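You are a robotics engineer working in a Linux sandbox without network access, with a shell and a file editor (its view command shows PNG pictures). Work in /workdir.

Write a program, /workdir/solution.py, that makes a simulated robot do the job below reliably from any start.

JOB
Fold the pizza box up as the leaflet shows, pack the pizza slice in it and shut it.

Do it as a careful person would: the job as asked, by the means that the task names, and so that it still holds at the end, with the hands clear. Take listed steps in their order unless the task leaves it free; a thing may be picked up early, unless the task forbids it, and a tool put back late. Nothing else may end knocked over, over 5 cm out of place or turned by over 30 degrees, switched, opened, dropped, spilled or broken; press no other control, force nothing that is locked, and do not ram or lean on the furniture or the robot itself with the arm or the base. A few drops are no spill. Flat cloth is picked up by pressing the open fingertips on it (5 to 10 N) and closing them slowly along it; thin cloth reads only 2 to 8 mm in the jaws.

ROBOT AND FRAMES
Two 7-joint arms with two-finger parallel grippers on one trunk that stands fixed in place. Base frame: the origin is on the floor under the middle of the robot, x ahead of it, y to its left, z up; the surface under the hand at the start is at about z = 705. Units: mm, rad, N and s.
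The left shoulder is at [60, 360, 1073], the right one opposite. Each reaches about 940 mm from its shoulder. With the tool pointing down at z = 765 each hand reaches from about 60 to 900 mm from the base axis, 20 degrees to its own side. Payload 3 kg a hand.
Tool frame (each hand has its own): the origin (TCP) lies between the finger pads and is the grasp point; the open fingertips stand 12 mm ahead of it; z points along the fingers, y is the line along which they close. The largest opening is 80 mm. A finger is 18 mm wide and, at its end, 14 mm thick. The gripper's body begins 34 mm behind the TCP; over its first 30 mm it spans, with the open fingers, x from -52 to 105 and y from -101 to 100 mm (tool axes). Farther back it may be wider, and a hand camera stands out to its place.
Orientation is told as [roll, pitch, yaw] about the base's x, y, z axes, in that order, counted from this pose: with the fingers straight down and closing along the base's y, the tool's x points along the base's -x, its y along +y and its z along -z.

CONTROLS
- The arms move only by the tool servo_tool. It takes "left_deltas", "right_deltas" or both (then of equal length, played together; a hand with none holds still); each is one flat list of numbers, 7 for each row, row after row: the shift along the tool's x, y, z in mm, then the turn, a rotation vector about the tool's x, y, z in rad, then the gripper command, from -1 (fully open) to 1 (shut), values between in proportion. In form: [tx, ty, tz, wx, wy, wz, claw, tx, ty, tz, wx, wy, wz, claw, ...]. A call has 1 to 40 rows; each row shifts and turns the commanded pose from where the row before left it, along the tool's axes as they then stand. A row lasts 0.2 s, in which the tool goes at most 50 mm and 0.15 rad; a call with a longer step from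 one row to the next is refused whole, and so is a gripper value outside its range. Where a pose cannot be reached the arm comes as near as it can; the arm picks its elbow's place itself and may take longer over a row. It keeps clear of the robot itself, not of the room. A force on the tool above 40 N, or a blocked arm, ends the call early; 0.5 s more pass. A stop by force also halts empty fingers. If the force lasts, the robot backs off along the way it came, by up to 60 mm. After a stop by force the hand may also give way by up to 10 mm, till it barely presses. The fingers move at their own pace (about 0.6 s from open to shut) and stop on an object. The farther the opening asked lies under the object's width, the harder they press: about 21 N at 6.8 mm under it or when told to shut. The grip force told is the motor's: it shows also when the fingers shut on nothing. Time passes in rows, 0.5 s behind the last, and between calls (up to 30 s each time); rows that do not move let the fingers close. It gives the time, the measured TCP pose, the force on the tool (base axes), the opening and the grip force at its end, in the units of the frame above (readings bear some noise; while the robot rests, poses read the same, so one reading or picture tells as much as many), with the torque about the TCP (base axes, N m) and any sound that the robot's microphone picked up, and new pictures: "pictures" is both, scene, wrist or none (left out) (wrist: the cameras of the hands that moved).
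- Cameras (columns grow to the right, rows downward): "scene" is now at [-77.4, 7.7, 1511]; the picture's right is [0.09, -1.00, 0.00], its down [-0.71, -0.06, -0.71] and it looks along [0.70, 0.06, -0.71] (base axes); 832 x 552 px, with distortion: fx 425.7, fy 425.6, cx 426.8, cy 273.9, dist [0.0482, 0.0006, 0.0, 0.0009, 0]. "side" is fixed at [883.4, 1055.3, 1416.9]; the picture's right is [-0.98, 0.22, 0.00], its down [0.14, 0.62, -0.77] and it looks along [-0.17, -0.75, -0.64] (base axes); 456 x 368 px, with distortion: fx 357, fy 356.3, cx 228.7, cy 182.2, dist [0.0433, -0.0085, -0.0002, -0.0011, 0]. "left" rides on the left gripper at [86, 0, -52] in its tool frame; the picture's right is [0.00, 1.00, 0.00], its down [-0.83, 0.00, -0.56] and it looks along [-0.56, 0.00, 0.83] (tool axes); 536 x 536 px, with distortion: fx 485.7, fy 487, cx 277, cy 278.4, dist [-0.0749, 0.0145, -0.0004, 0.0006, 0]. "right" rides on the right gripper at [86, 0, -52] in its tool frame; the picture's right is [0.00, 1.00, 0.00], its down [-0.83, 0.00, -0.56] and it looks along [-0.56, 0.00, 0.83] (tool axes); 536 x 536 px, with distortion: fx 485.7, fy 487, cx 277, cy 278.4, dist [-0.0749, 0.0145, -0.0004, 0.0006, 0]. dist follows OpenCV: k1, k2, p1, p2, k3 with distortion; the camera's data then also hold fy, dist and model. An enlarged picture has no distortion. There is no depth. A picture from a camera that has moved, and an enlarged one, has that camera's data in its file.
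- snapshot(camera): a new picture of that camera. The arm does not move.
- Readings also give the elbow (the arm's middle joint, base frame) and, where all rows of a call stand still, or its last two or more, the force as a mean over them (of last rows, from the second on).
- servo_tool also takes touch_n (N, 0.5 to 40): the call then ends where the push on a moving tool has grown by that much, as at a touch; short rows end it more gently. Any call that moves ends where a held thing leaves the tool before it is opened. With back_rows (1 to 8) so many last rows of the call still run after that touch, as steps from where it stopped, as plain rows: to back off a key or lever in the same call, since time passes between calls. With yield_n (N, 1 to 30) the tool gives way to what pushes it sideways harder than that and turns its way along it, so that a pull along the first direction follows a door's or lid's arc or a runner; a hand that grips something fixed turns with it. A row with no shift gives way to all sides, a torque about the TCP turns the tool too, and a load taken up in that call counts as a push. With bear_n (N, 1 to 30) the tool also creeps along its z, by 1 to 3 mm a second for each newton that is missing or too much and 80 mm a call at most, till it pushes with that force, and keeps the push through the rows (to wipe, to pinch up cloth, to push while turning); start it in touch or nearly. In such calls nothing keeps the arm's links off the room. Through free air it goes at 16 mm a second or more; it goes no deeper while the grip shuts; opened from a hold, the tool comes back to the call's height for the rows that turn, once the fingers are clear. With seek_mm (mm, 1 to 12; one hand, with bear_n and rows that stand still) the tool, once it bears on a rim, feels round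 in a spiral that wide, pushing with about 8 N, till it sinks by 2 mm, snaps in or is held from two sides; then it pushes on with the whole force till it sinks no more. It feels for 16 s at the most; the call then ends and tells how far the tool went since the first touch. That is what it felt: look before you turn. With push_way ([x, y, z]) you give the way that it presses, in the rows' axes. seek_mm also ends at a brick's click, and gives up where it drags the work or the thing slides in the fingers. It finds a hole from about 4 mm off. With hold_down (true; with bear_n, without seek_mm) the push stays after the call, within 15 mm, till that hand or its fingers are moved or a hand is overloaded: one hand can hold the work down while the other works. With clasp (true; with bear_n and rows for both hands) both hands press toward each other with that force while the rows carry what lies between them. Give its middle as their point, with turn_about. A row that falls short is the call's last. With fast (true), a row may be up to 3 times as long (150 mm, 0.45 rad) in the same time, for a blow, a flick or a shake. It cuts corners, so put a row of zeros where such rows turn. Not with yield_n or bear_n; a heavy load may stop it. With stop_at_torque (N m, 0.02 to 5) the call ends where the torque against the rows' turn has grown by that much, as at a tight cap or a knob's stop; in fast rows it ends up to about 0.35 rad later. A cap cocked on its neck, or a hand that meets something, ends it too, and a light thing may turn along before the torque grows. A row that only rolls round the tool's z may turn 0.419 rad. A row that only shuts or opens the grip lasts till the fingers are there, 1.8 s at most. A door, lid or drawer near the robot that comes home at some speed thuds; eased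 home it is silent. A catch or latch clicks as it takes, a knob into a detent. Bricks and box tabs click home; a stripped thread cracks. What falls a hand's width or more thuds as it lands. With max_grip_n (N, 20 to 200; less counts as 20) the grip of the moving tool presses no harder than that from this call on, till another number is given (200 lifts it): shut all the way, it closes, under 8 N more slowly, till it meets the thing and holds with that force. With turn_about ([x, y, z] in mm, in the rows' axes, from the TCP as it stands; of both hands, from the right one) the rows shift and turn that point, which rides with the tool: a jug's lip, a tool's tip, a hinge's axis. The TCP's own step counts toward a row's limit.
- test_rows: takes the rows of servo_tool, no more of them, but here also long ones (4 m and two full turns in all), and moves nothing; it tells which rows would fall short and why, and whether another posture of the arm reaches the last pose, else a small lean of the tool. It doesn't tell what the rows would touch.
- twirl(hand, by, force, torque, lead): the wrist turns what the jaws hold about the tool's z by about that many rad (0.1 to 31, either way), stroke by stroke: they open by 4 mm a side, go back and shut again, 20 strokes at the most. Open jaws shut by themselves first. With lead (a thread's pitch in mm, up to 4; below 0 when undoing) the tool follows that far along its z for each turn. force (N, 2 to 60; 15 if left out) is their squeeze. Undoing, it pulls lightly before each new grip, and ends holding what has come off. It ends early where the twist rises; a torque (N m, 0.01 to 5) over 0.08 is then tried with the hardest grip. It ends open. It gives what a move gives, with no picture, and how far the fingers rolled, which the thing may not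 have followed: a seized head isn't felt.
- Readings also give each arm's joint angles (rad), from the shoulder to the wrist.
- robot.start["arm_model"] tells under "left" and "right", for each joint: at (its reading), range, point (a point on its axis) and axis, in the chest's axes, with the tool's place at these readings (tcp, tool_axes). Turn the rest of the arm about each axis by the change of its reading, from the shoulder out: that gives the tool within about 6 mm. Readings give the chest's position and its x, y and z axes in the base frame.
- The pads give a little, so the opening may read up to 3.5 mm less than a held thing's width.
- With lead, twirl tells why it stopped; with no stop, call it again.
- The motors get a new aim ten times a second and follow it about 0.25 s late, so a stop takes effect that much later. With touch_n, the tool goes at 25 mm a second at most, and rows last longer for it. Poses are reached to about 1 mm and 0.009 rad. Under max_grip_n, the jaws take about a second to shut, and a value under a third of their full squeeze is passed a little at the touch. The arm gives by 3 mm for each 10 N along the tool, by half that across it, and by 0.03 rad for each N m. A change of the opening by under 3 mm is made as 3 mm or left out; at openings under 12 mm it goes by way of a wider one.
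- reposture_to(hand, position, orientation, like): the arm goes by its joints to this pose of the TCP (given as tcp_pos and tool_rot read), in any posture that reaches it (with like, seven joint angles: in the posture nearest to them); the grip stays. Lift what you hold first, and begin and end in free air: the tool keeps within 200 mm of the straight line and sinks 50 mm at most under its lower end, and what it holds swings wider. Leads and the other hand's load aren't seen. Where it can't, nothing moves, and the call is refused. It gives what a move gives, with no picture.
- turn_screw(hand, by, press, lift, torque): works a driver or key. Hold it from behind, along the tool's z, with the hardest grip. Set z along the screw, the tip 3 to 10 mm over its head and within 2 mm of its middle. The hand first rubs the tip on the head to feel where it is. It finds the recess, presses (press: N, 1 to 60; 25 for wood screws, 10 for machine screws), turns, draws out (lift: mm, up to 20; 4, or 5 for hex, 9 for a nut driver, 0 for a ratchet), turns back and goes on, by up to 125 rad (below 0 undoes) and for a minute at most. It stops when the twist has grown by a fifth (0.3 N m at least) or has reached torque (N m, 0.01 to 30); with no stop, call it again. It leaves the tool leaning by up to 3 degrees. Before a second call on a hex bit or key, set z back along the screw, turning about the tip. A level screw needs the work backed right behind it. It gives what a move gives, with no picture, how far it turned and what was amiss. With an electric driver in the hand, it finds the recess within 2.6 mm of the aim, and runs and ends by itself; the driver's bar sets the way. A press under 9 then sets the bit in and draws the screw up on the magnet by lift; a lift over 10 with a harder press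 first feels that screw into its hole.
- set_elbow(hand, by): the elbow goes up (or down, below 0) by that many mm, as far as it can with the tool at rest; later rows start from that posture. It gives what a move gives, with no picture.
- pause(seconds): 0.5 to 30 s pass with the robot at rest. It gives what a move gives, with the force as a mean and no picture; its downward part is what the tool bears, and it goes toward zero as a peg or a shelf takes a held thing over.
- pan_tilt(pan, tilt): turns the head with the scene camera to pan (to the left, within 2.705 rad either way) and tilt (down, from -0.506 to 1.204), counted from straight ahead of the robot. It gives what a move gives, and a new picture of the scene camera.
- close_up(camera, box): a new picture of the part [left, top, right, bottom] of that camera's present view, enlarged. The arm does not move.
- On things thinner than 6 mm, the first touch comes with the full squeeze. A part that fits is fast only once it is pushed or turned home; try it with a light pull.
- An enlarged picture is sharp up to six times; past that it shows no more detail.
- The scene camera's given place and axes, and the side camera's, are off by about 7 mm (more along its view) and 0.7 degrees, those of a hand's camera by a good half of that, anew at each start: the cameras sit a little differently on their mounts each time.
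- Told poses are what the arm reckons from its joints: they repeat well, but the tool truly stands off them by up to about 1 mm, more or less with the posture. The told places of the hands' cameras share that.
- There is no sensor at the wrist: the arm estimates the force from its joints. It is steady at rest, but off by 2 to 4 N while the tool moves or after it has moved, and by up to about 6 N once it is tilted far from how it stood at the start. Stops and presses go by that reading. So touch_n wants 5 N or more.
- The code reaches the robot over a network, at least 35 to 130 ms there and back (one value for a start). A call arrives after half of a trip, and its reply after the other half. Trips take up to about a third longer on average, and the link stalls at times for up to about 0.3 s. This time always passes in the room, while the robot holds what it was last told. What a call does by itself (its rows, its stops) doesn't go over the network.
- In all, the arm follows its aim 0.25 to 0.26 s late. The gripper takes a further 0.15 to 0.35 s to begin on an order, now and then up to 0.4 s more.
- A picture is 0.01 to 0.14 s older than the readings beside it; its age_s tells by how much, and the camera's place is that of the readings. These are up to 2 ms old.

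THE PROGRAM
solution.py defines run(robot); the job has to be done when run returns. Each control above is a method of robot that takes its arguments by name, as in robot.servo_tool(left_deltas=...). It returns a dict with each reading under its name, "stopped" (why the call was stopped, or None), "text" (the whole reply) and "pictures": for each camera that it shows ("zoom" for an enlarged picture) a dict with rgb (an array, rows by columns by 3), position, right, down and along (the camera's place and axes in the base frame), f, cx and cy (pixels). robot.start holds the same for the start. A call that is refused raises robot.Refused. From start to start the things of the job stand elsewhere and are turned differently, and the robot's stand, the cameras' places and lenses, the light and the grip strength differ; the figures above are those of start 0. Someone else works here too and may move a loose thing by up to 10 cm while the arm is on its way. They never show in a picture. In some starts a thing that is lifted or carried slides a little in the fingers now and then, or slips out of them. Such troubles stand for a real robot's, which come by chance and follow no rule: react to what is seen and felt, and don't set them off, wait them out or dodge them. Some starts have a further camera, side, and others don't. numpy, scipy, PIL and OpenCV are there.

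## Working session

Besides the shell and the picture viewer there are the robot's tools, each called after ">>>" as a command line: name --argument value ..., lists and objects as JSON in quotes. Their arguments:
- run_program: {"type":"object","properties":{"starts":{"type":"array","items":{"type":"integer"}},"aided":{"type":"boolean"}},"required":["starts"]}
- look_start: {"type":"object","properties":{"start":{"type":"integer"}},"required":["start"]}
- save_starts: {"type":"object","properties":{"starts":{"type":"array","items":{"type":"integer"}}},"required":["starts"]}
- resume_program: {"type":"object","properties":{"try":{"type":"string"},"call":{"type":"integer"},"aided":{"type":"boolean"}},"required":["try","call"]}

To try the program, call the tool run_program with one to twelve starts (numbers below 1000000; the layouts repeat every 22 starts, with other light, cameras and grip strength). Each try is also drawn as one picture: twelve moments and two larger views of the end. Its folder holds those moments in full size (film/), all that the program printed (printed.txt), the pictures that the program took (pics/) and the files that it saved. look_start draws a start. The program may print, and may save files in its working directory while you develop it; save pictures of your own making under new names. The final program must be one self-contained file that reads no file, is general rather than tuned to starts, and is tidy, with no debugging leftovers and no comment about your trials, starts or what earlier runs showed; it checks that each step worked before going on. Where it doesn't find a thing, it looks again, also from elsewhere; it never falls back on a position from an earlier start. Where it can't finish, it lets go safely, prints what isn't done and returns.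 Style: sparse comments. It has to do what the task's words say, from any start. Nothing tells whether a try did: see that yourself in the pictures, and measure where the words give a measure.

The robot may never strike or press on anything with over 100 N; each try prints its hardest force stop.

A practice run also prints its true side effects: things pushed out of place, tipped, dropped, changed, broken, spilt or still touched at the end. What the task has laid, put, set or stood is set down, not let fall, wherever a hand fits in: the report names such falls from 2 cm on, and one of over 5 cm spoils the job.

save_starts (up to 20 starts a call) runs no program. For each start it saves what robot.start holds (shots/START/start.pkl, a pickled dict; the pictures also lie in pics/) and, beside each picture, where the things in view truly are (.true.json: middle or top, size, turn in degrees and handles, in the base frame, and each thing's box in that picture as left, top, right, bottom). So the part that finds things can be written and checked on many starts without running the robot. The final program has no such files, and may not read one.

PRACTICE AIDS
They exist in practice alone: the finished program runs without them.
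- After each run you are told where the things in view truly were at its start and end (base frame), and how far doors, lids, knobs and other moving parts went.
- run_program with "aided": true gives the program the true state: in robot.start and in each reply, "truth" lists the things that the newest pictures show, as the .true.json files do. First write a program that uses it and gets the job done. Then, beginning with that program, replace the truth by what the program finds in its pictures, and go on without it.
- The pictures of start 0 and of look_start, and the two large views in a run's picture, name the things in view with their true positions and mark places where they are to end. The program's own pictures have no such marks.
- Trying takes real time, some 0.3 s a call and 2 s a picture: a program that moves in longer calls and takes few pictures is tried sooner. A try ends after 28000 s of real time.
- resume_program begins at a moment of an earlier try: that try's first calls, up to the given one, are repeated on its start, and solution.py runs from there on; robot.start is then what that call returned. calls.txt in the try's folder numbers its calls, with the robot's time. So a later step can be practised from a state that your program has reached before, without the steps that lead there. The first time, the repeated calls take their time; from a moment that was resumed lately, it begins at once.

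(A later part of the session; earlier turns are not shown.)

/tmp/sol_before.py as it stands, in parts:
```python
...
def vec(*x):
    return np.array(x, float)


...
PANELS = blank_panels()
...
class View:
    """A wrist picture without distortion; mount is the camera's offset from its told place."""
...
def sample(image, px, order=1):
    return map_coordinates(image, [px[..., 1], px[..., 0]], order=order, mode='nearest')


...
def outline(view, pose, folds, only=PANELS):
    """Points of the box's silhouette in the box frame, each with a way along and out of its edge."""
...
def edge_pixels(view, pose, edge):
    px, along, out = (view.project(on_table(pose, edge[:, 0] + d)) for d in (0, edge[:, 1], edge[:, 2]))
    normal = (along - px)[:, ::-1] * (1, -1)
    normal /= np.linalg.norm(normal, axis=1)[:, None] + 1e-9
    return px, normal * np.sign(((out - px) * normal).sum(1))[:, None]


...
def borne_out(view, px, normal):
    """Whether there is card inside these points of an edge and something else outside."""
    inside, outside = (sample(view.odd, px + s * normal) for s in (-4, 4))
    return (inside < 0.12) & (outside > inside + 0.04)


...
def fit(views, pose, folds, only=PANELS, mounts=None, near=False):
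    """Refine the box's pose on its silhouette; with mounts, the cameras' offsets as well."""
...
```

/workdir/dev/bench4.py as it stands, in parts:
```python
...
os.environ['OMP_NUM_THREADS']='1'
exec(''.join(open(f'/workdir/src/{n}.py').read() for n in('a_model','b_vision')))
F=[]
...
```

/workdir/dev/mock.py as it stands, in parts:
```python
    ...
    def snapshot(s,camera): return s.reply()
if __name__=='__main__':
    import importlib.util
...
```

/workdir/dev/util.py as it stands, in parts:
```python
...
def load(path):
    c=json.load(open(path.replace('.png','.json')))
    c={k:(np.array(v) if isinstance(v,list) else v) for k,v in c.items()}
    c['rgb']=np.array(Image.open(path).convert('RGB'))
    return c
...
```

View /tmp/m201.png

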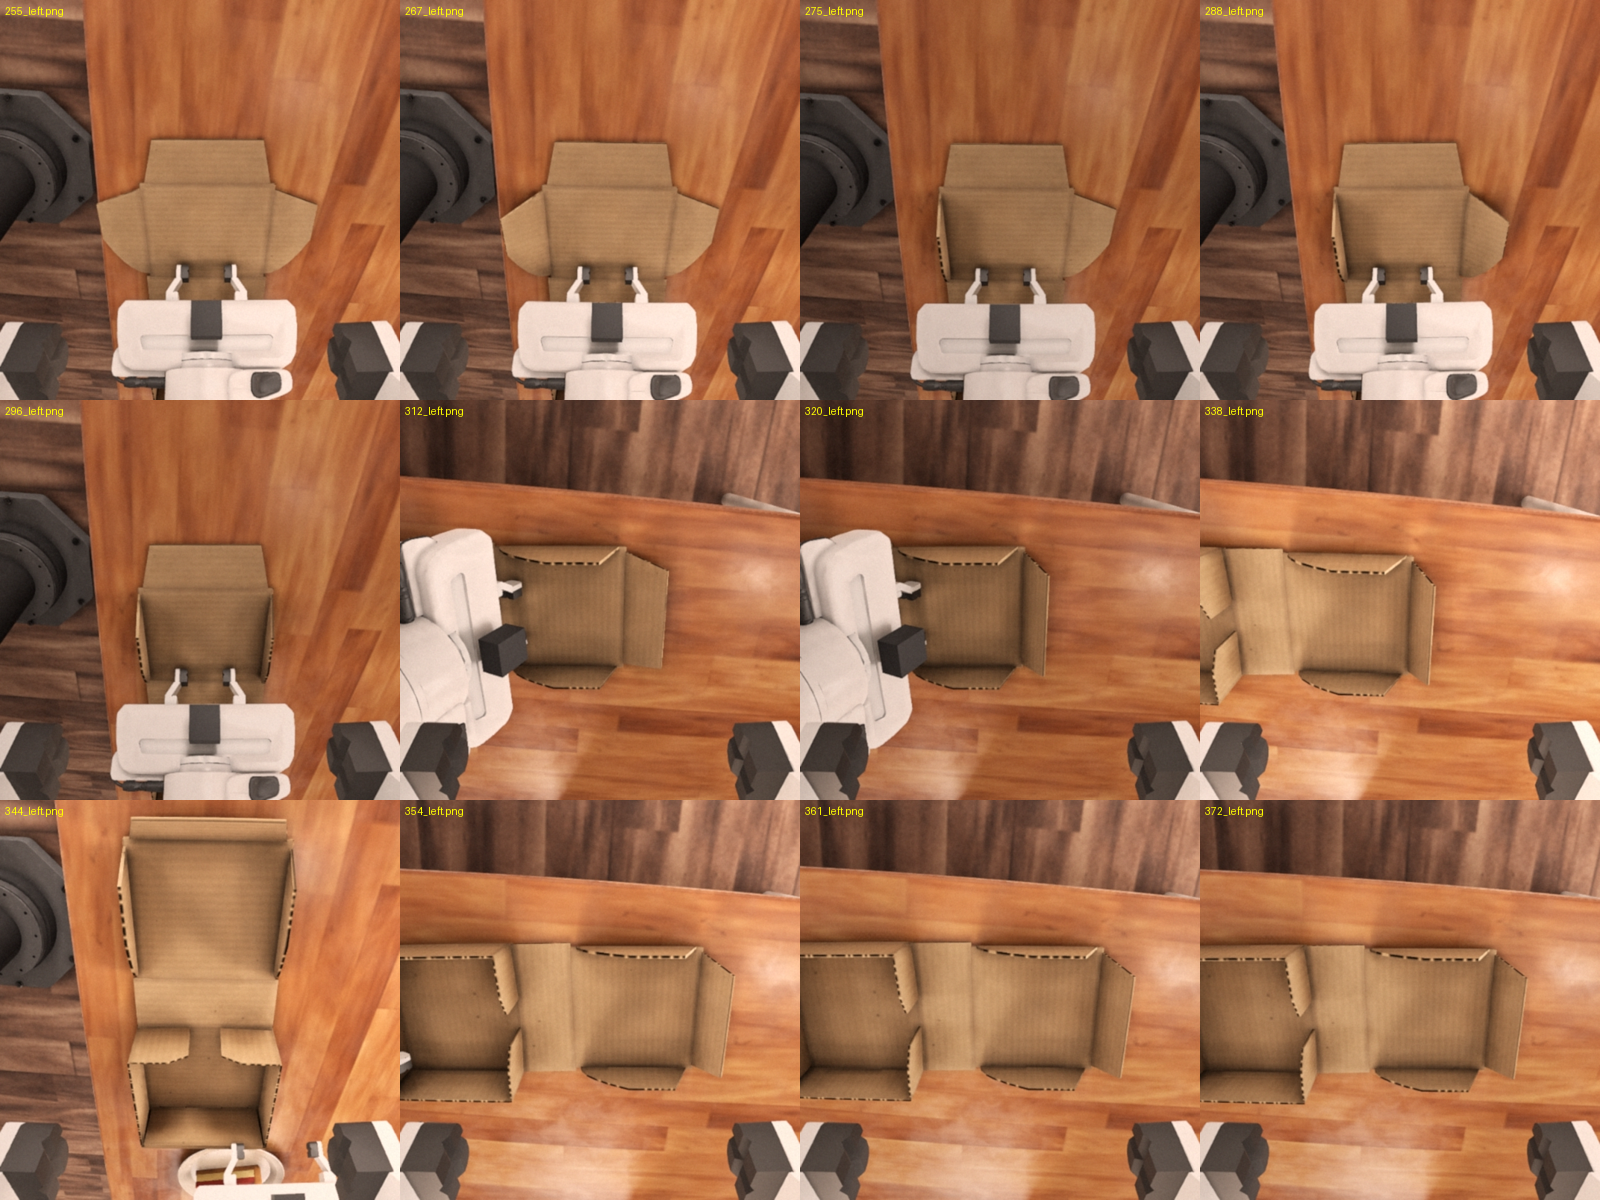

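```bash
cd /workdir && cat > dev/m2.py <<'E'
import sys,glob
from PIL import Image, ImageDraw
d=sys.argv[1]; a,b=int(sys.argv[2]),int(sys.argv[3]); S=int(sys.argv[4]) if len(sys.argv)>4 else 260
fs=[f for f in sorted(glob.glob(d+'/pics/*.png')) if a<=int(f.split('/')[-1][:3])<=b and ('left' in f or 'right' in f)]
n=1600//S; W=Image.new('RGB',(n*S,-(-len(fs)//n)*S))
for i,f in enumerate(fs):
    im=Image.open(f).convert('RGB').resize((S,S),Image.LANCZOS); ImageDraw.Draw(im).text((5,5),f.split('/')[-1][:-4],fill=(0,255,255)); W.paste(im,(i%n*S,i//n*S))
W.save(sys.argv[5] if len(sys.argv)>5 else '/tmp/c.png'); print(len(fs))
E
python3 dev/m2.py runs/066_start209 1 999 200 /tmp/m209.png; python3 dev/m2.py runs/066_start210 1 999 200 /tmp/m210.png
```

```text
54
44
```

View /tmp/m209.png

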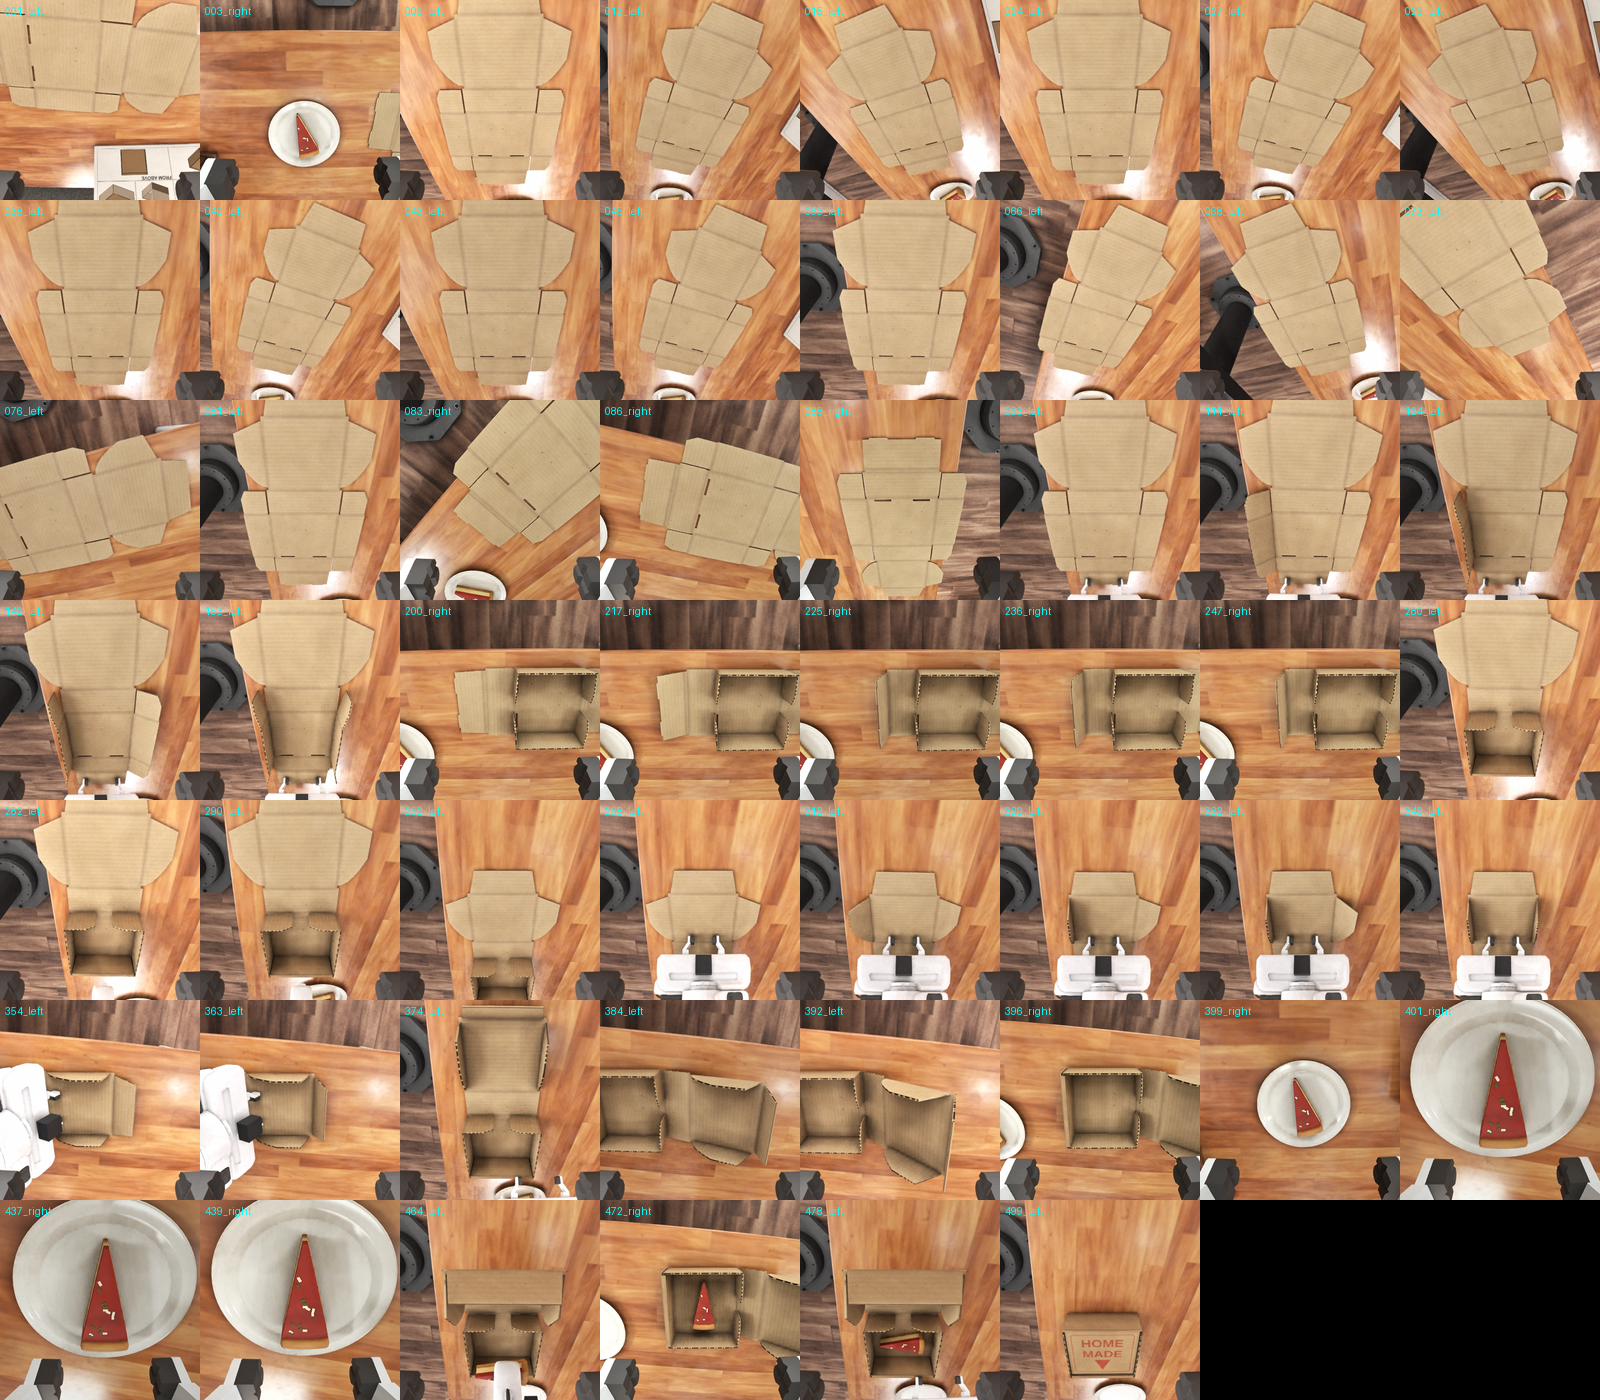

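View /tmp/m210.png

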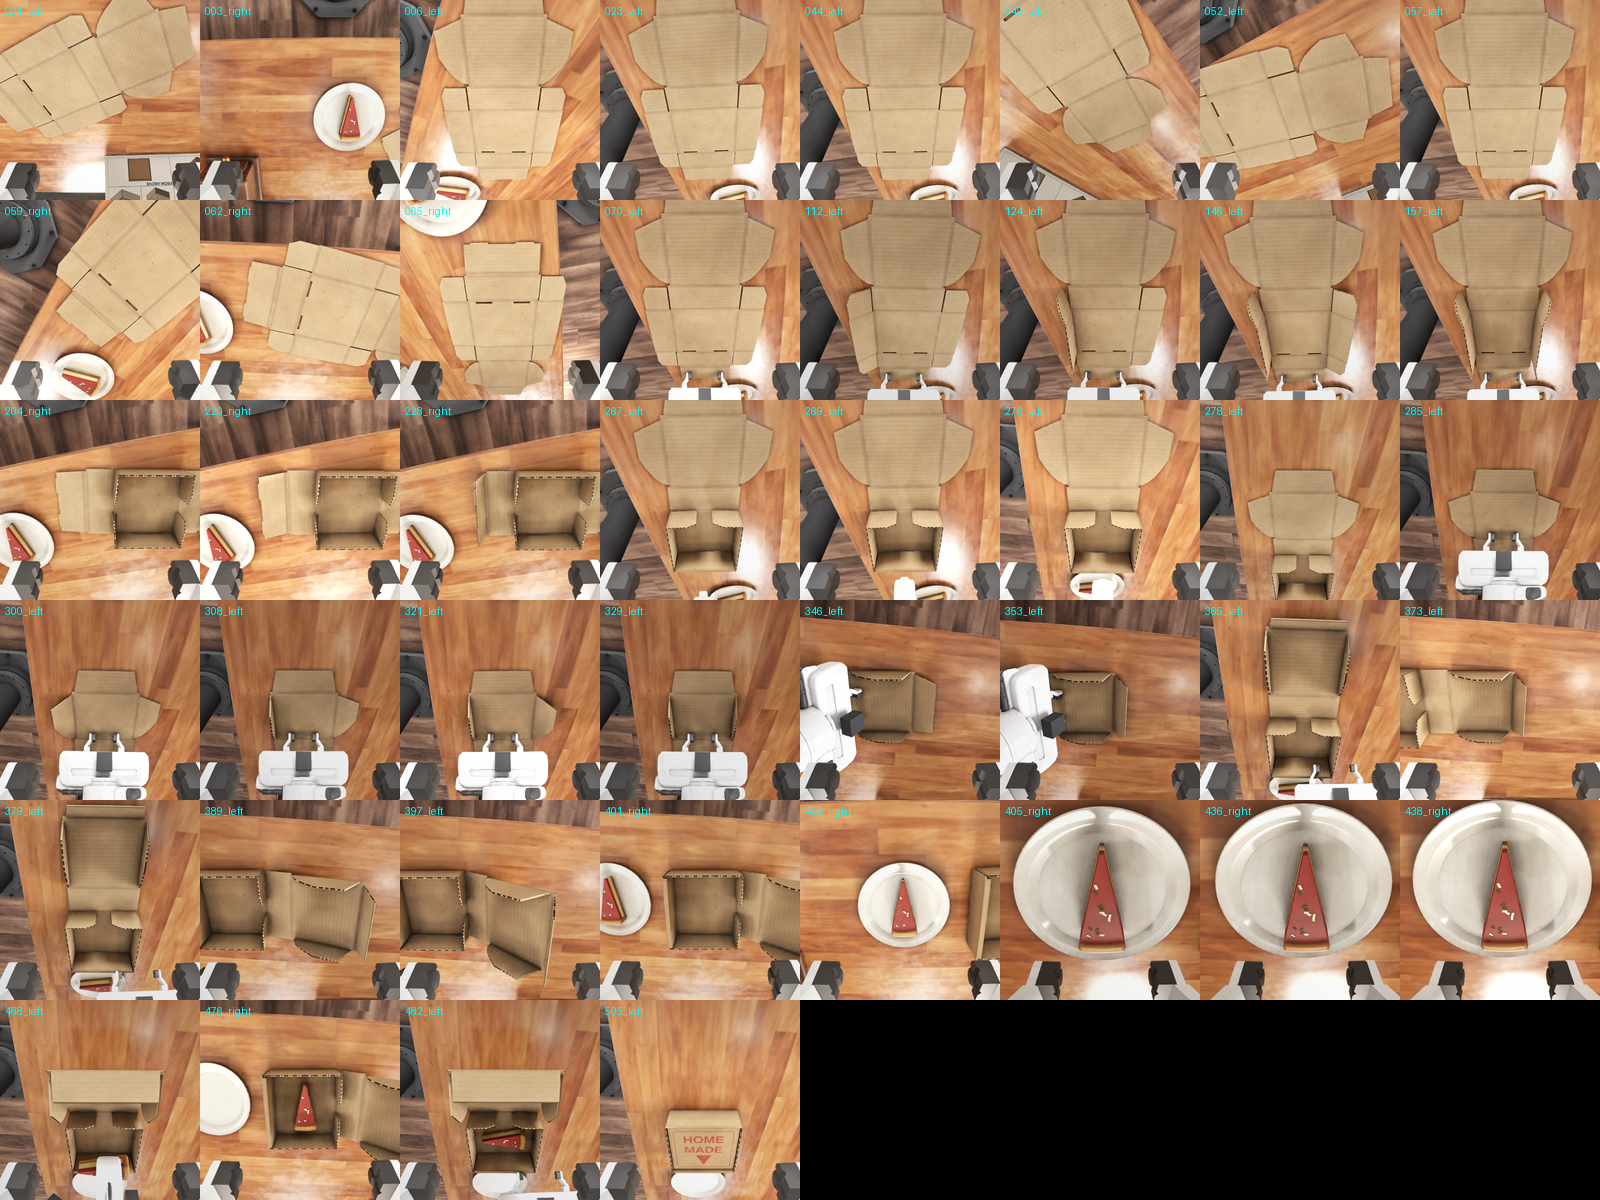

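```bash
cd /workdir && cat src/b_vision.py; ls dev; sed -n 1,60p dev/bench.py
```

```text
# ---------------------------------------------------------------- seeing

class View:
    """A wrist picture without distortion; mount is the camera's offset from its told place."""

    def __init__(self, picture, hand, mount=np.zeros(6)):
        f, fy = picture['f'], picture.get('fy', picture['f'])
        self.K = np.array([[f, 0, picture['cx']], [0, fy, picture['cy']], [0, 0, 1.0]])
        self.rgb = cv2.undistort(np.ascontiguousarray(picture['rgb']), self.K,
                                 np.array(picture.get('dist', np.zeros(5)), float)).astype(np.float32)
        self.axes = np.array([picture[k] for k in ('right', 'down', 'along')], float).T
        self.place = np.array(picture['position'], float)
        self.hand, self.mount = hand, mount
        self.odd = None
        rows, cols = self.rgb.shape[:2]
        self.free = np.zeros((rows, cols), np.uint8)
        self.free[6:-6, 6:-6] = 1
        self.free[int(0.77 * rows):, :int(0.21 * cols)] = 0
        self.free[int(0.77 * rows):, int(0.82 * cols):] = 0

    def learn(self, pose, folds, share=None):
        """Rate how far each pixel's hue is from the card's at the same brightness.

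        The card is taken to be the yellowest share, in percent, of what lies in its silhouette at pose."""
        share = share or (40 if folds['lid'] > 50 else 80)  # the lid's outside is printed in red
        rgb = cv2.GaussianBlur(self.rgb, (0, 0), 0.8)
        light = np.log(rgb + 8)
        shade, hue = light[..., 1], -np.diff(light)
        burnt = np.clip((rgb[..., 0] - 240) / 12, 0, 1)  # where red is clipped, only green over blue tells
        rank = hue[..., 1] * (1 - burnt) - 1.5 * hue[..., 0]
        inside = cv2.erode(silhouette(self, pose, faces(self, pose, folds)), np.ones((7, 7))) * self.free > 0
        if inside.sum() < 500:
            inside = self.free > 0
        levels, card = np.percentile(shade[inside], (8, 25, 50, 75, 92, 98), method='nearest'), []
        for level in levels:
            band = inside & (np.abs(shade - level) < 0.03)
            card.append(np.median(hue[band][rank[band] >= np.percentile(rank[band], 100 - share)], 0))
        levels = [levels[0] - 0.6, *levels, levels[-1] + 0.6]
        card = np.array([card[0] + (0.06, 0.04), *card, card[-1] - (0.2, 0.1)])
        red, yellow = (hue[..., i] - np.interp(shade, levels, card[:, i]) for i in (0, 1))
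        self.odd = np.maximum(red, 0) + np.maximum(-0.6 * yellow, 1.5 * burnt * yellow)

    def eye(self):
        return self.place + self.axes @ self.mount[:3]

    def project(self, points):
        d = (points - self.eye()) @ (self.axes @ turn(*self.mount[3:])) @ self.K.T
        return d[..., :2] / np.maximum(d[..., 2:], 1)

    def hide(self, points):
        ahead = points[(points - self.place) @ self.axes[:, 2] > 60]
        if len(ahead):
            cv2.fillConvexPoly(self.free, cv2.convexHull(self.polygon(ahead)), 0)

    def polygon(self, points):
        return np.int32(np.clip(self.project(points), -5e3, 5e3).round())

    def sees(self, px):
        return sample(self.free, px, 0) > 0

    def plan(self, height, cell):
        """The picture laid on a level plane, rows along x; also which cells it shows, and their places."""
        gaze = self.axes[:, 2]
        middle = self.eye() + gaze * (TABLE + height - self.eye()[2]) / gaze[2]
        steps = np.arange(-300, 300, cell)
        grid = np.stack(np.meshgrid(steps, steps, [0], indexing='ij'), -1)[:, :, 0] + middle
        px = self.project(grid).astype(np.float32)
        return cv2.remap(self.rgb, px[..., 0], px[..., 1], cv2.INTER_LINEAR), self.sees(px), grid[..., :2]


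def sample(image, px, order=1):
    return map_coordinates(image, [px[..., 1], px[..., 0]], order=order, mode='nearest')


def on_table(pose, points):
    B, o = frame(pose)
    return points @ B.T + o


def faces(view, pose, folds):
    """name: (corners of the face that is turned to the camera, the way through the card from it)"""
    B, o = frame(pose)
    found = {}
    for name, (_, _, _, corners) in PANELS.items():
        R, t = placed(name, folds)
        inner = (B.T @ (view.eye() - o) - t) @ R[:, 2] > 1.5
        found[name] = vec(*[(*c, 3 * inner) for c in corners]) @ R.T + t, R[:, 2] * (1 - 2 * inner)
    return found


def silhouette(view, pose, panels, depths=(0,)):
    mask = np.zeros_like(view.free)
    for corners, through in panels.values():
        for depth in depths:
            cv2.fillPoly(mask, [view.polygon(on_table(pose, corners + depth * through))], 1)
    return mask


def outline(view, pose, folds, only=PANELS):
    """Points of the box's silhouette in the box frame, each with a way along and out of its edge."""
    panels, found = faces(view, pose, folds), []
    for corners, through in (panels[name] for name in only):
        for a, b in zip(corners, np.roll(corners, -1, 0)):
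            length = np.linalg.norm(b - a)
            along = (b - a) / length
            out = np.cross(along, through)
            out *= np.sign(out @ (a - corners.mean(0)))
            cut = 2 * through * (out[2] > 0.8)  # the cut edge of a standing panel shows too
            found += [(a + cut + along * s, along, out) for s in np.arange(3.5, length - 3, 5)]
    edge, mask = np.array(found), silhouette(view, pose, panels)
    px, normal = edge_pixels(view, pose, edge)
    return edge[sample(mask, px + 4 * normal, 0) + sample(mask, px + 8 * normal, 0) == 0]


def edge_pixels(view, pose, edge):
    px, along, out = (view.project(on_table(pose, edge[:, 0] + d)) for d in (0, edge[:, 1], edge[:, 2]))
    normal = (along - px)[:, ::-1] * (1, -1)
    normal /= np.linalg.norm(normal, axis=1)[:, None] + 1e-9
    return px, normal * np.sign(((out - px) * normal).sum(1))[:, None]


def trust(edge):
    """Standing panels count for less: they are in shade, and their angles are less sure."""
    return 0.25 + 0.75 * np.cross(edge[:, 1], edge[:, 2])[:, 2] ** 2


def borne_out(view, px, normal):
    """Whether there is card inside these points of an edge and something else outside."""
    inside, outside = (sample(view.odd, px + s * normal) for s in (-4, 4))
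    return (inside < 0.12) & (outside > inside + 0.04)


def agreement(view, pose, folds, only=PANELS):
    """The share of the visible silhouette that the picture bears out."""
    edge = outline(view, pose, folds, only)
    px, normal = edge_pixels(view, pose, edge)
    weight = trust(edge) * view.sees(px)
    return weight @ borne_out(view, px, normal) / max(weight.sum(), 12)


def matches(view, pose, edge, reach):
    px, normal = edge_pixels(view, pose, edge)
    s = np.arange(-reach - 2, reach + 2.1, 0.5)
    line = sample(view.odd, px[:, None] + s[:, None] * normal[:, None])
    inside, s = line[:, :-8], s[4:-4]
    rise = (line[:, 7:-1] - line[:, 1:-7]) * (inside < 0.25)
    best = (np.minimum(rise, 0.3) + 0.05 * rise - 0.03 * (s / reach) ** 2).argmax(1)
    weight = np.clip(rise, 0, None) ** 2 * (np.abs(s - s[best][:, None]) < 1.6)
    hit = px + normal * ((weight @ s) / (weight.sum(1) + 1e-9))[:, None]
    good = view.sees(px) & (rise[np.arange(len(px)), best] > 0.04)
    return edge[good, 0], hit[good], normal[good], trust(edge[good])


def fit(views, pose, folds, only=PANELS, mounts=None, near=False):
    """Refine the box's pose on its silhouette; with mounts, the cameras' offsets as well."""
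    x = np.r_[pose, np.concatenate([mounts[h] for h in HANDS]) if mounts else []]

    def adopt(x):
        if mounts:
            mounts.update(zip(HANDS, x[3:].reshape(2, 6)))
            for view in views:
                view.mount = mounts[view.hand]

    def misfit(x):
        adopt(x)
        gaps = np.concatenate([((view.project(on_table(x, p)) - hit) * n).sum(1)
                               for view, (p, hit, n, _) in zip(views, pairs)])
        weights = np.concatenate([pair[3] for pair in pairs])
        gaps = np.sign(gaps) * np.sqrt(weights * np.log1p((gaps / soft) ** 2)) * soft
        prior = x[3:] / np.tile([2, 2, 2, 0.25, 0.25, 0.25], 2) if mounts else []
        return np.r_[gaps, (x[:3] - pose) * (0.4 if near else 0.02), prior]

    for view in views:
        view.learn(pose, folds)
    for reach, soft in ((14, 4), (9, 2), (5, 1), (3, 0.7))[2 * near:]:
        pairs = [matches(view, x, outline(view, x, folds, only), reach) for view in views]
        x = least_squares(misfit, x, x_scale='jac', max_nfev=15).x
        adopt(x)
    return x[:3], min(agreement(view, x, folds, only) for view in views)


def search(view, pose, folds, only=PANELS, span=130, twist=35):
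    """The best of the poses within span and twist of a guess, refined."""
    steps = np.arange(-span, span + 1, 6.0)
    shifts = np.stack(np.meshgrid(steps, steps, [0.0]), -1).reshape(-1, 1, 3)
    view.learn(pose, folds, 10)
    odd = cv2.GaussianBlur(np.minimum(view.odd, 0.4), (0, 0), 2.5)
    tops = []
    for yaw in pose[2] + np.arange(-twist, twist + 1, 2.5):
        guess = vec(pose[0], pose[1], yaw)
        edge = outline(view, guess, folds, only)[::2]
        a, b = (view.project(on_table(guess, edge[:, 0] + s * edge[:, 2]) + shifts) for s in (-5, 5))
        inside, outside = sample(odd, a, 0), sample(odd, b, 0)
        score = (np.clip(outside - inside, -0.08, 0.15) * (inside < 0.15) * view.sees(a)).sum(1)
        tops.append((score.max(), guess + shifts[score.argmax(), 0]))
    tops.sort(key=lambda top: -top[0])
    return max((fit([view], guess, folds, only) for _, guess in tops[:2]), key=lambda found: found[1])


def read_angle(view, pose, folds, name, angles):
    """The one of these angles of a panel with which the silhouette takes in most card and least else."""
    card = np.clip(0.06 - view.odd, -0.06, 0.04) * view.free
    masks = (silhouette(view, pose, faces(view, pose, {**folds, name: angle}), (0, 2)) for angle in angles)
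    return angles[np.argmax([(card * mask).sum() for mask in masks])]


def find_slice(view, floor):
    """Middle and heading (tip to crust) of the red-topped wedge that lies at the height floor."""
    rgb, seen, grid = view.plan(floor + SLICE_TOP, 1.0)
    redness = np.log(rgb + 8) @ (1, -2, 1) * seen
    found, misfit = None, 0.38 * SAUCE_AREA
    for least in (0.42, 0.28, 0.18):  # an overexposed picture shows less red
        sauce = cv2.morphologyEx(np.uint8(redness > least), cv2.MORPH_CLOSE, np.ones((3, 3)))
        for contour in cv2.findContours(sauce, cv2.RETR_EXTERNAL, cv2.CHAIN_APPROX_SIMPLE)[0]:
            area, hull = cv2.contourArea(contour), cv2.convexHull(contour)
            if abs(area - SAUCE_AREA) > misfit or area < 0.8 * cv2.contourArea(hull):
                continue
            cells = grid[cv2.fillConvexPoly(np.zeros_like(sauce), hull, 1) > 0]
            middle = cells.mean(0)
            spread, ways = np.linalg.eigh(np.cov(cells.T))
            skew = (((cells - middle) @ ways[:, 1]) ** 3).mean() / spread[1] ** 1.5
            way = ways[:, 1] * -np.sign(skew)
            if 7 < spread[0] ** 0.5 < 12 and 17 < spread[1] ** 0.5 < 25 and abs(skew) > 0.3:
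                found = vec(*middle - SAUCE_OFFSET * way, np.degrees(np.arctan2(way[1], way[0])))
                misfit = abs(area - SAUCE_AREA)
    return found


def find_plate(view, near):
    """Middle of the pale disc at or beside a point."""
    rgb, seen, grid = view.plan(16, 2.0)
    red = np.where(seen, np.clip(np.log(rgb + 8) @ (1, -1, 0), 0.05, 0.35), 0.2)
    radius = 2 * np.hypot(*np.mgrid[-48:49, -48:49])
    outside, inside = (np.abs(radius - r) < 4 for r in (PLATE_RADIUS + 5, PLATE_RADIUS - 5))
    rim = cv2.filter2D(red, -1, outside / outside.sum() - inside / inside.sum())
    rim[np.linalg.norm(grid - near[:2], axis=-1) > 200] = 0
    return grid.reshape(-1, 2)[rim.argmax()] if rim.max() > 0.12 else None


def find_table_edge(view, plate):
    """The x of the last strong line across the picture on the near side of the plate."""
    rgb, seen, grid = view.plan(0, 2.0)
    rows = (seen.sum(1) > 60) & (grid[:, 0, 0] < plate[0] - PLATE_RADIUS - 20)
    if rows.sum() < 20:
        return None
    shade = np.nanmedian(np.where(seen[..., None], np.log(rgb + 8), np.nan)[rows], 1)
    rise = np.abs(shade[4:] - shade[:-4]).sum(1)
    strong = np.flatnonzero(rise > max(0.8, 0.6 * rise.max()))
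    return grid[rows, 0, 0][strong[-1]] + 1 if len(strong) else None
b_vision_old.py
bench.py
bench2.py
bench3.py
bench4.py
blank.png
boxm.py
crop.py
e1.py
e10.py
e11.py
e12.py
e13.py
e14.py
e15.py
e16.py
e17.py
e18.py
e19.py
e2.py
e3.py
e4.py
e5.py
e6.py
e7.py
e8.py
e9.py
film.py
grip.png
grips.py
kin.py
leaf.png
lib.py
m2.py
mk
mock.py
mock2.py
mont.py
nul.py
ortho.png
ortho_raw.png
ov.py
ov0.png
ov1.png
ov2.py
piv.py
prys.py
rep.py
slices.py
steps.py
steps_ok043.py
summ.py
swv.py
tv1.py
tv2.py
tv3.py
tv4.py
tv5.py
util.py
# python3 dev/bench.py SRC "EXPR" RUNGLOB GAIN [every]  : replay of see() with exposure change
import sys,pickle,glob,os,re,ast,collections
A=sys.argv
exec(''.join(open(f'/workdir/{A[1]}/{n}.py').read() for n in('a_model','b_vision','c_rig','d_job')))
exec(A[2])
src=open('/workdir/dev/ov.py').read(); exec(src[src.index('def get'):src.index('def overlay')])
src=open('/workdir/dev/rep.py').read(); exec(src[src.index('def readings'):src.index('def load')])
def off(a,p): return np.r_[frame(p)[0].T[:2,:2]@(a-p)[:2],a[2]-p[2]]
def expose(pic,g):
    if g==1: return pic
    im=pic['rgb'].astype(float); top=np.percentile(im[60:400,90:-90,0],60)
    if g>1: k=g*220/top*np.array([1,0.93,0.88]) if top<250 else 1
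    else: k=g*220/top*np.array([0.95,1,1.05])
    im=im*k+np.random.default_rng(0).normal(0,1.5 if g<1 else 0,im.shape)
    return {**pic,'rgb':np.uint8(np.clip(im,0,255).round())}
def load(p,L,g=1):
    d=get(p); v=View(expose(d['pic'],g),d['hand'],d['mount']); o='left' if d['hand']=='right' else 'right'; r=L[d['n']-1]
    if o+'_tcp_pos' in r and d.get('holding',o)==o: v.hide(BODY@(Rotation.from_euler('xyz',r[o+'_tool_rot']).as_matrix()@DOWN).T+r[o+'_tcp_pos'])
    return d,v
def cases(pattern):
    for run in sorted(r for g in pattern.split(',') for r in glob.glob('/workdir/runs/'+g)):
        L=readings(run); last=None
        for p in sorted(glob.glob(run+'/v*.pkl')):
            d=get(p)
            if d['by']!='see' or not d['mount'].any() or d['look'] is None: continue
            if '048' in run and d['look'][0][1]==-60 and d['folds']['top']>40: continue
            if max(abs(d['folds'][k]-d['a'][k]) for k in('front','near','far'))>20: continue
            if np.hypot(*(d['pose']-d['p'])[:2])>8: continue
            key=(d['look'][0],tuple(d['look'][1]),round(d['a']['flap']/20),round(d['a']['far']/30),round(d['a']['top']/20),round(d['a']['near_wing']/20),round(d['a']['far_wing']/20),round(d['a']['back']/12),round(d['a']['near']/30))
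            if key==last: continue
            last=key; yield p,L
def one(x):
    p,L,g=x; d,v=load(p,L,g); rng=d['look'][1]; folds=dict(d['folds']); rng={n:folds[n] if isinstance(x,tuple) else x for n,x in rng.items()}
    j=Job.__new__(Job); j.pose=d['pose'].copy(); j.folds=folds; j.holding=d['holding'] and (d['holding'],)
    unsure=[n for n in rng if folds[n]>45]
    only=sorted(set(PANELS)-family([*unsure,'back'] if 0<folds['back']<80 else unsure))
    if hasattr(v,'learn'): v.learn(j.pose,{**folds,**{n:folds[n]+EXTRA for n in rng}})
    pose,q=fit([v],j.pose,folds,only,near=True)
    e=[read_angle(v,pose,folds,n,np.arange(hi+EXTRA,-1,-2.))-d['a'][n]-(d['a']['inner'] if n=='top' else 0) for n,hi in rng.items()]
    key=d['hand'][0]+str(d['look'][0][1])+''.join(n[-4:].replace('near','side').replace('far','side')+'+'*int(d['a'][n]+(d['a']['inner'] if n=='top' else 0)>50) for n in rng)
    return p,key,[*off(pose,d['p']),q,e[0] if e else 0]
EXTRA=globals().get('EXTRA',0)
if len(A)>3:
    from multiprocessing import Pool
    cv2.setNumThreads(1)
    C=list(cases(A[3]))
    for g in map(float,A[4].split(',')):
        R=collections.defaultdict(list)
        with Pool(2) as P: res=P.map(one,[(p,L,g) for p,L in C])
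        for p,key,r in res:
            R[key].append(r)
            if 'VERB' in globals() and (r[3]<0.5 or abs(r[4])>10 or np.hypot(*r[:2])>6): print(p[14:-4],key,np.round(r,1),end=' | ')
        print('== gain',g)
        for k,r in R.items():
            r=np.array(r); print(f' {k:12s}{len(r):3d} med',*np.median(r,0).round(1),' max',*np.abs(r[:,:3]).max(0).round(1),' qmin',r[:,3].min().round(2),' ang',r[:,4].min().round(),r[:,4].max().round())
```

```bash
cd /workdir && sed -n 24,140p src/a_model.py
```

```text
class Trouble(Exception):
    """A step did not come out as it should."""


def vec(*x):
    return np.array(x, float)


def sin(a):
    return np.sin(np.radians(a))


def cos(a):
    return np.cos(np.radians(a))


def turn(*w):
    return Rotation.from_rotvec(w, degrees=True).as_matrix()


def ori(yaw, lean_u=0, lean_v=0):
    """Fingers down and turned by yaw, then the wrist leaned toward +u and +v."""
    return turn(-lean_v, lean_u, 0) @ turn(0, 0, yaw) @ DOWN


def frame(pose):
    """Axes and origin of a thing that lies on the table at (x, y, yaw)."""
    return turn(0, 0, pose[2]), vec(pose[0], pose[1], TABLE)


# ---------------------------------------------------------------- the blank

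def both_halves(half):
    return half + [(-u, v) for u, v in half[::-1]]


def blank_panels():
    """name: (parent, point on the crease, way from the crease to the free edge, outline)"""
    panels = {
        'base': (None, None, None, both_halves([(76.5, -74.1), (76.5, 74.1)])),
        'front': ('base', (0, -74.1), (0, -1), both_halves([(76.5, -133), (76.5, -74.1)])),
        'top': ('front', (0, -133), (0, -1), both_halves([(73.7, -140), (73.7, -133)])),
        'inner': ('top', (0, -140), (0, -1), both_halves(
            [(22.5, -197.5), (24.5, -200), (54, -200), (56, -197.5), (70, -197.5), (73.7, -140)])),
        'back': ('base', (0, 74.1), (0, 1), both_halves([(76.5, 74.1), (76.5, 133)])),
        'lid': ('back', (0, 133), (0, 1), both_halves([(72, 133), (72, 271)])),
        'flap': ('lid', (0, 271), (0, 1), both_halves([(67, 271), (56, 320.5)]))}
    side = [(76.5, -70.7), (135.8, -70.7), (135.8, 70.7), (76.5, 70.7)]
    ear = [(79, 70.7), (134, 70.7), (134, 111), (124.5, 130.3), (79, 130.3)]
    wing = [(72, 138.5), (80, 140), (90.5, 145.5), (101, 156.5), (112, 173.5), (122.5, 193), (122.5, 244),
            (72, 264)]
    for name, k in (('near', -1), ('far', 1)):
        panels[name] = ('base', (k * 76.5, 0), (k, 0), [(k * u, v) for u, v in side])
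        panels[name + '_wing'] = ('lid', (k * 72, 202), (k, 0), [(k * u, v) for u, v in wing])
        for end, j in (('_front', -1), ('_back', 1)):
            panels[name + end] = (name, (k * 106, j * 70.7), (0, j), [(k * u, j * v) for u, v in ear])
    return panels


PANELS = blank_panels()


def placed(name, folds):
    """Rotation and shift that take a panel from the flat blank to its folded place."""
    parent, hinge, way, _ = PANELS[name]
    if parent is None:
        return np.eye(3), np.zeros(3)
    R, t = placed(parent, folds)
    hinge = vec(*hinge, 1.5)
    Q = turn(*np.cross(vec(*way, 0), Z) * folds.get(name, 0))
    return R @ Q, t + R @ (hinge - Q @ hinge)


def family(names):
    """These panels and all that hang on them."""
    children = [name for name, panel in PANELS.items() if panel[0] in names]
    return set(names) | (family(children) if children else set())
```

```bash
cd /workdir && cat runs/066_start209/pics/009_left.json | head -c 700; echo; cat > dev/pale.py <<'E'
import sys,json,glob
exec(''.join(open(f'/workdir/src/{n}.py').read() for n in('a_model','b_vision','c_rig','d_job')))
from PIL import Image
def pic(f):
    j=json.load(open(f[:-4]+'.json')); j['rgb']=np.array(Image.open(f).convert('RGB')); return j
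if __name__=='__main__':
    folds=dict.fromkeys(PANELS,0.); out=[]
    for n in ('001','009','013','016','038','040'):
        v=View(pic(f'/workdir/runs/066_start209/pics/{n}_left.png'),'left')
        p,q=fit([v],vec(656,188,-5),folds); print(n,p.round(1),round(q,2))
        im=v.rgb.clip(0,255).astype(np.uint8).copy(); e=outline(v,p,folds); px,nm=edge_pixels(v,p,e); ok=borne_out(v,px,nm)
        i,o=(sample(v.odd,px+s*nm) for s in(-4,4)); print('   inside',np.percentile(i,(25,50,75)).round(3),'outside',np.percentile(o,(10,25,50,75)).round(3))
        for x,k in zip(px,ok): cv2.circle(im,tuple(np.int32(x)),2,(0,255,0) if k else (0,0,255),-1)
        out.append(np.vstack([im,np.repeat(np.uint8(np.clip(v.odd*1000,0,255))[...,None],3,2)]))
    Image.fromarray(np.hstack(out[:4])).resize((1600,800)).save('/tmp/c.png')
E
python3 dev/pale.py
```

```text
{"position": [690.6, 501.6, 1037.1], "right": [0.9951, -0.098, -0.0067], "down": [-0.0771, -0.8212, 0.5654], "along": [-0.0609, -0.562, -0.8249], "f": 485.7, "cx": 277.0, "cy": 278.4, "fy": 487.0, "dist": [-0.0749, 0.0145, -0.0004, 0.0006, 0], "model": "radial", "age_s": 0.039}
001 [661.4 187.7  -5.3] 0.73
   inside [0.004 0.007 0.01 ] outside [0.005 0.034 0.171 0.201]
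009 [655.6 184.6  -5.3] 0.41
   inside [0.004 0.007 0.011] outside [0.002 0.006 0.014 0.143]
013 [648.4 190.   -5.5] 0.43
   inside [0.004 0.008 0.012] outside [0.005 0.009 0.091 0.187]Traceback (most recent call last):
  File "/workdir/dev/pale.py", line 9, in <module>
    v=View(pic(f'/workdir/runs/066_start209/pics/{n}_left.png'),'left')
           ~~~^^^^^^^^^^^^^^^^^^^^^^^^^^^^^^^^^^^^^^^^^^^^^^^^^
  File "/workdir/dev/pale.py", line 5, in pic
    j=json.load(open(f[:-4]+'.json')); j['rgb']=np.array(Image.open(f).convert('RGB')); return j
                ~~~~^^^^^^^^^^^^^^^^
FileNotFoundError: [Errno 2] No such file or directory: '/workdir/runs/066_start209/pics/016_left.json'
```

View /tmp/c.png

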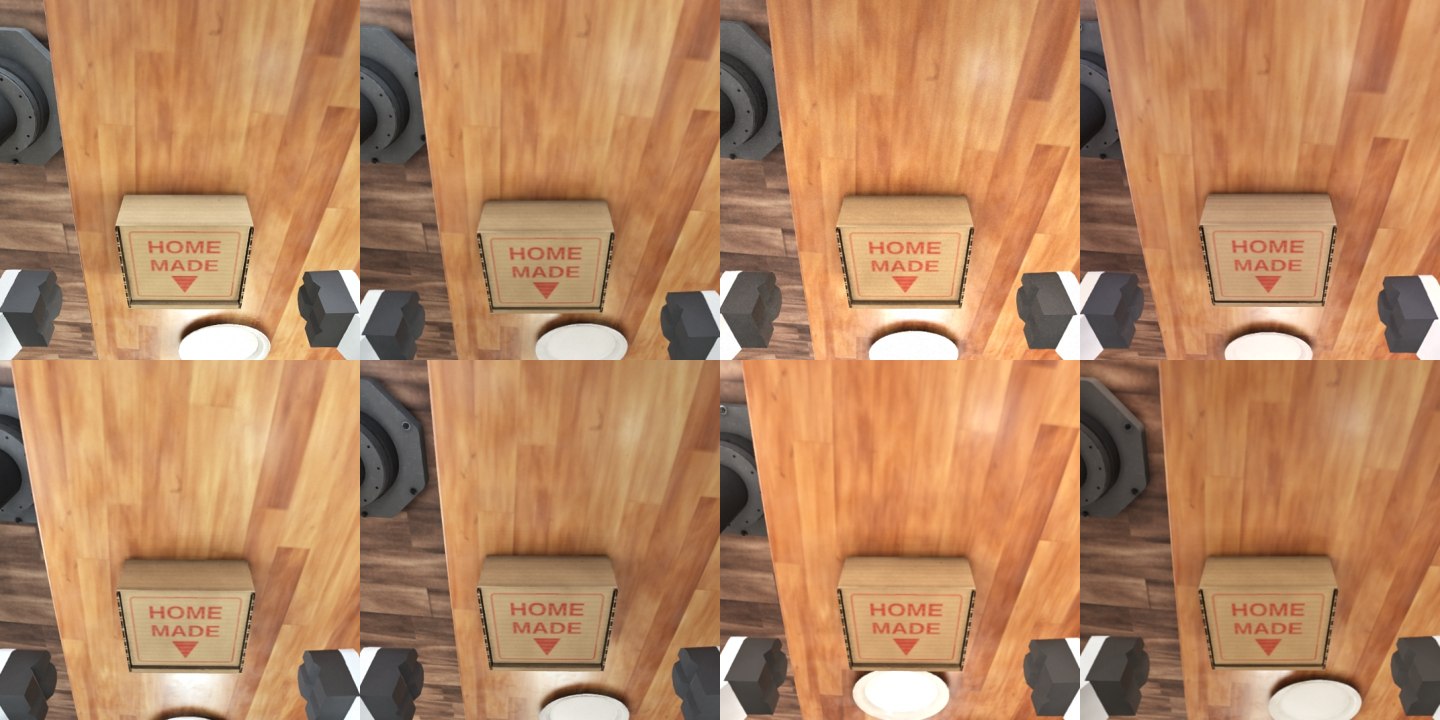

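```bash
cd /workdir && ls runs/066_start209/pics | grep png | head -24 | tr '\n' ' '; sed -i "s/('001','009','013','016','038','040')/('001','009','013','015','038','040')/" dev/pale.py; python3 dev/pale.py
```

```text
000_left.png 000_right.png 000_scene.png 000_side.png 001_left.png 003_right.png 009_left.png 013_left.png 015_left.png 024_left.png 027_left.png 029_left.png 038_left.png 040_left.png 043_left.png 045_left.png 063_left.png 066_left.png 068_left.png 073_left.png 076_left.png 081_left.png 083_right.png 086_right.png 001 [661.4 187.7  -5.3] 0.73
   inside [0.004 0.007 0.01 ] outside [0.005 0.034 0.171 0.201]
009 [655.6 184.6  -5.3] 0.41
   inside [0.004 0.007 0.011] outside [0.002 0.006 0.014 0.143]
013 [648.4 190.   -5.5] 0.43
   inside [0.004 0.008 0.012] outside [0.005 0.009 0.091 0.187]
015 [652.5 191.2  -5.5] 0.46
   inside [0.004 0.008 0.013] outside [0.004 0.008 0.079 0.159]
038 [655.6 183.5  -5.3] 0.41
   inside [0.004 0.008 0.011] outside [0.003 0.006 0.014 0.146]
040 [648.3 190.2  -5.5] 0.44
   inside [0.005 0.008 0.013] outside [0.005 0.009 0.088 0.183]
```

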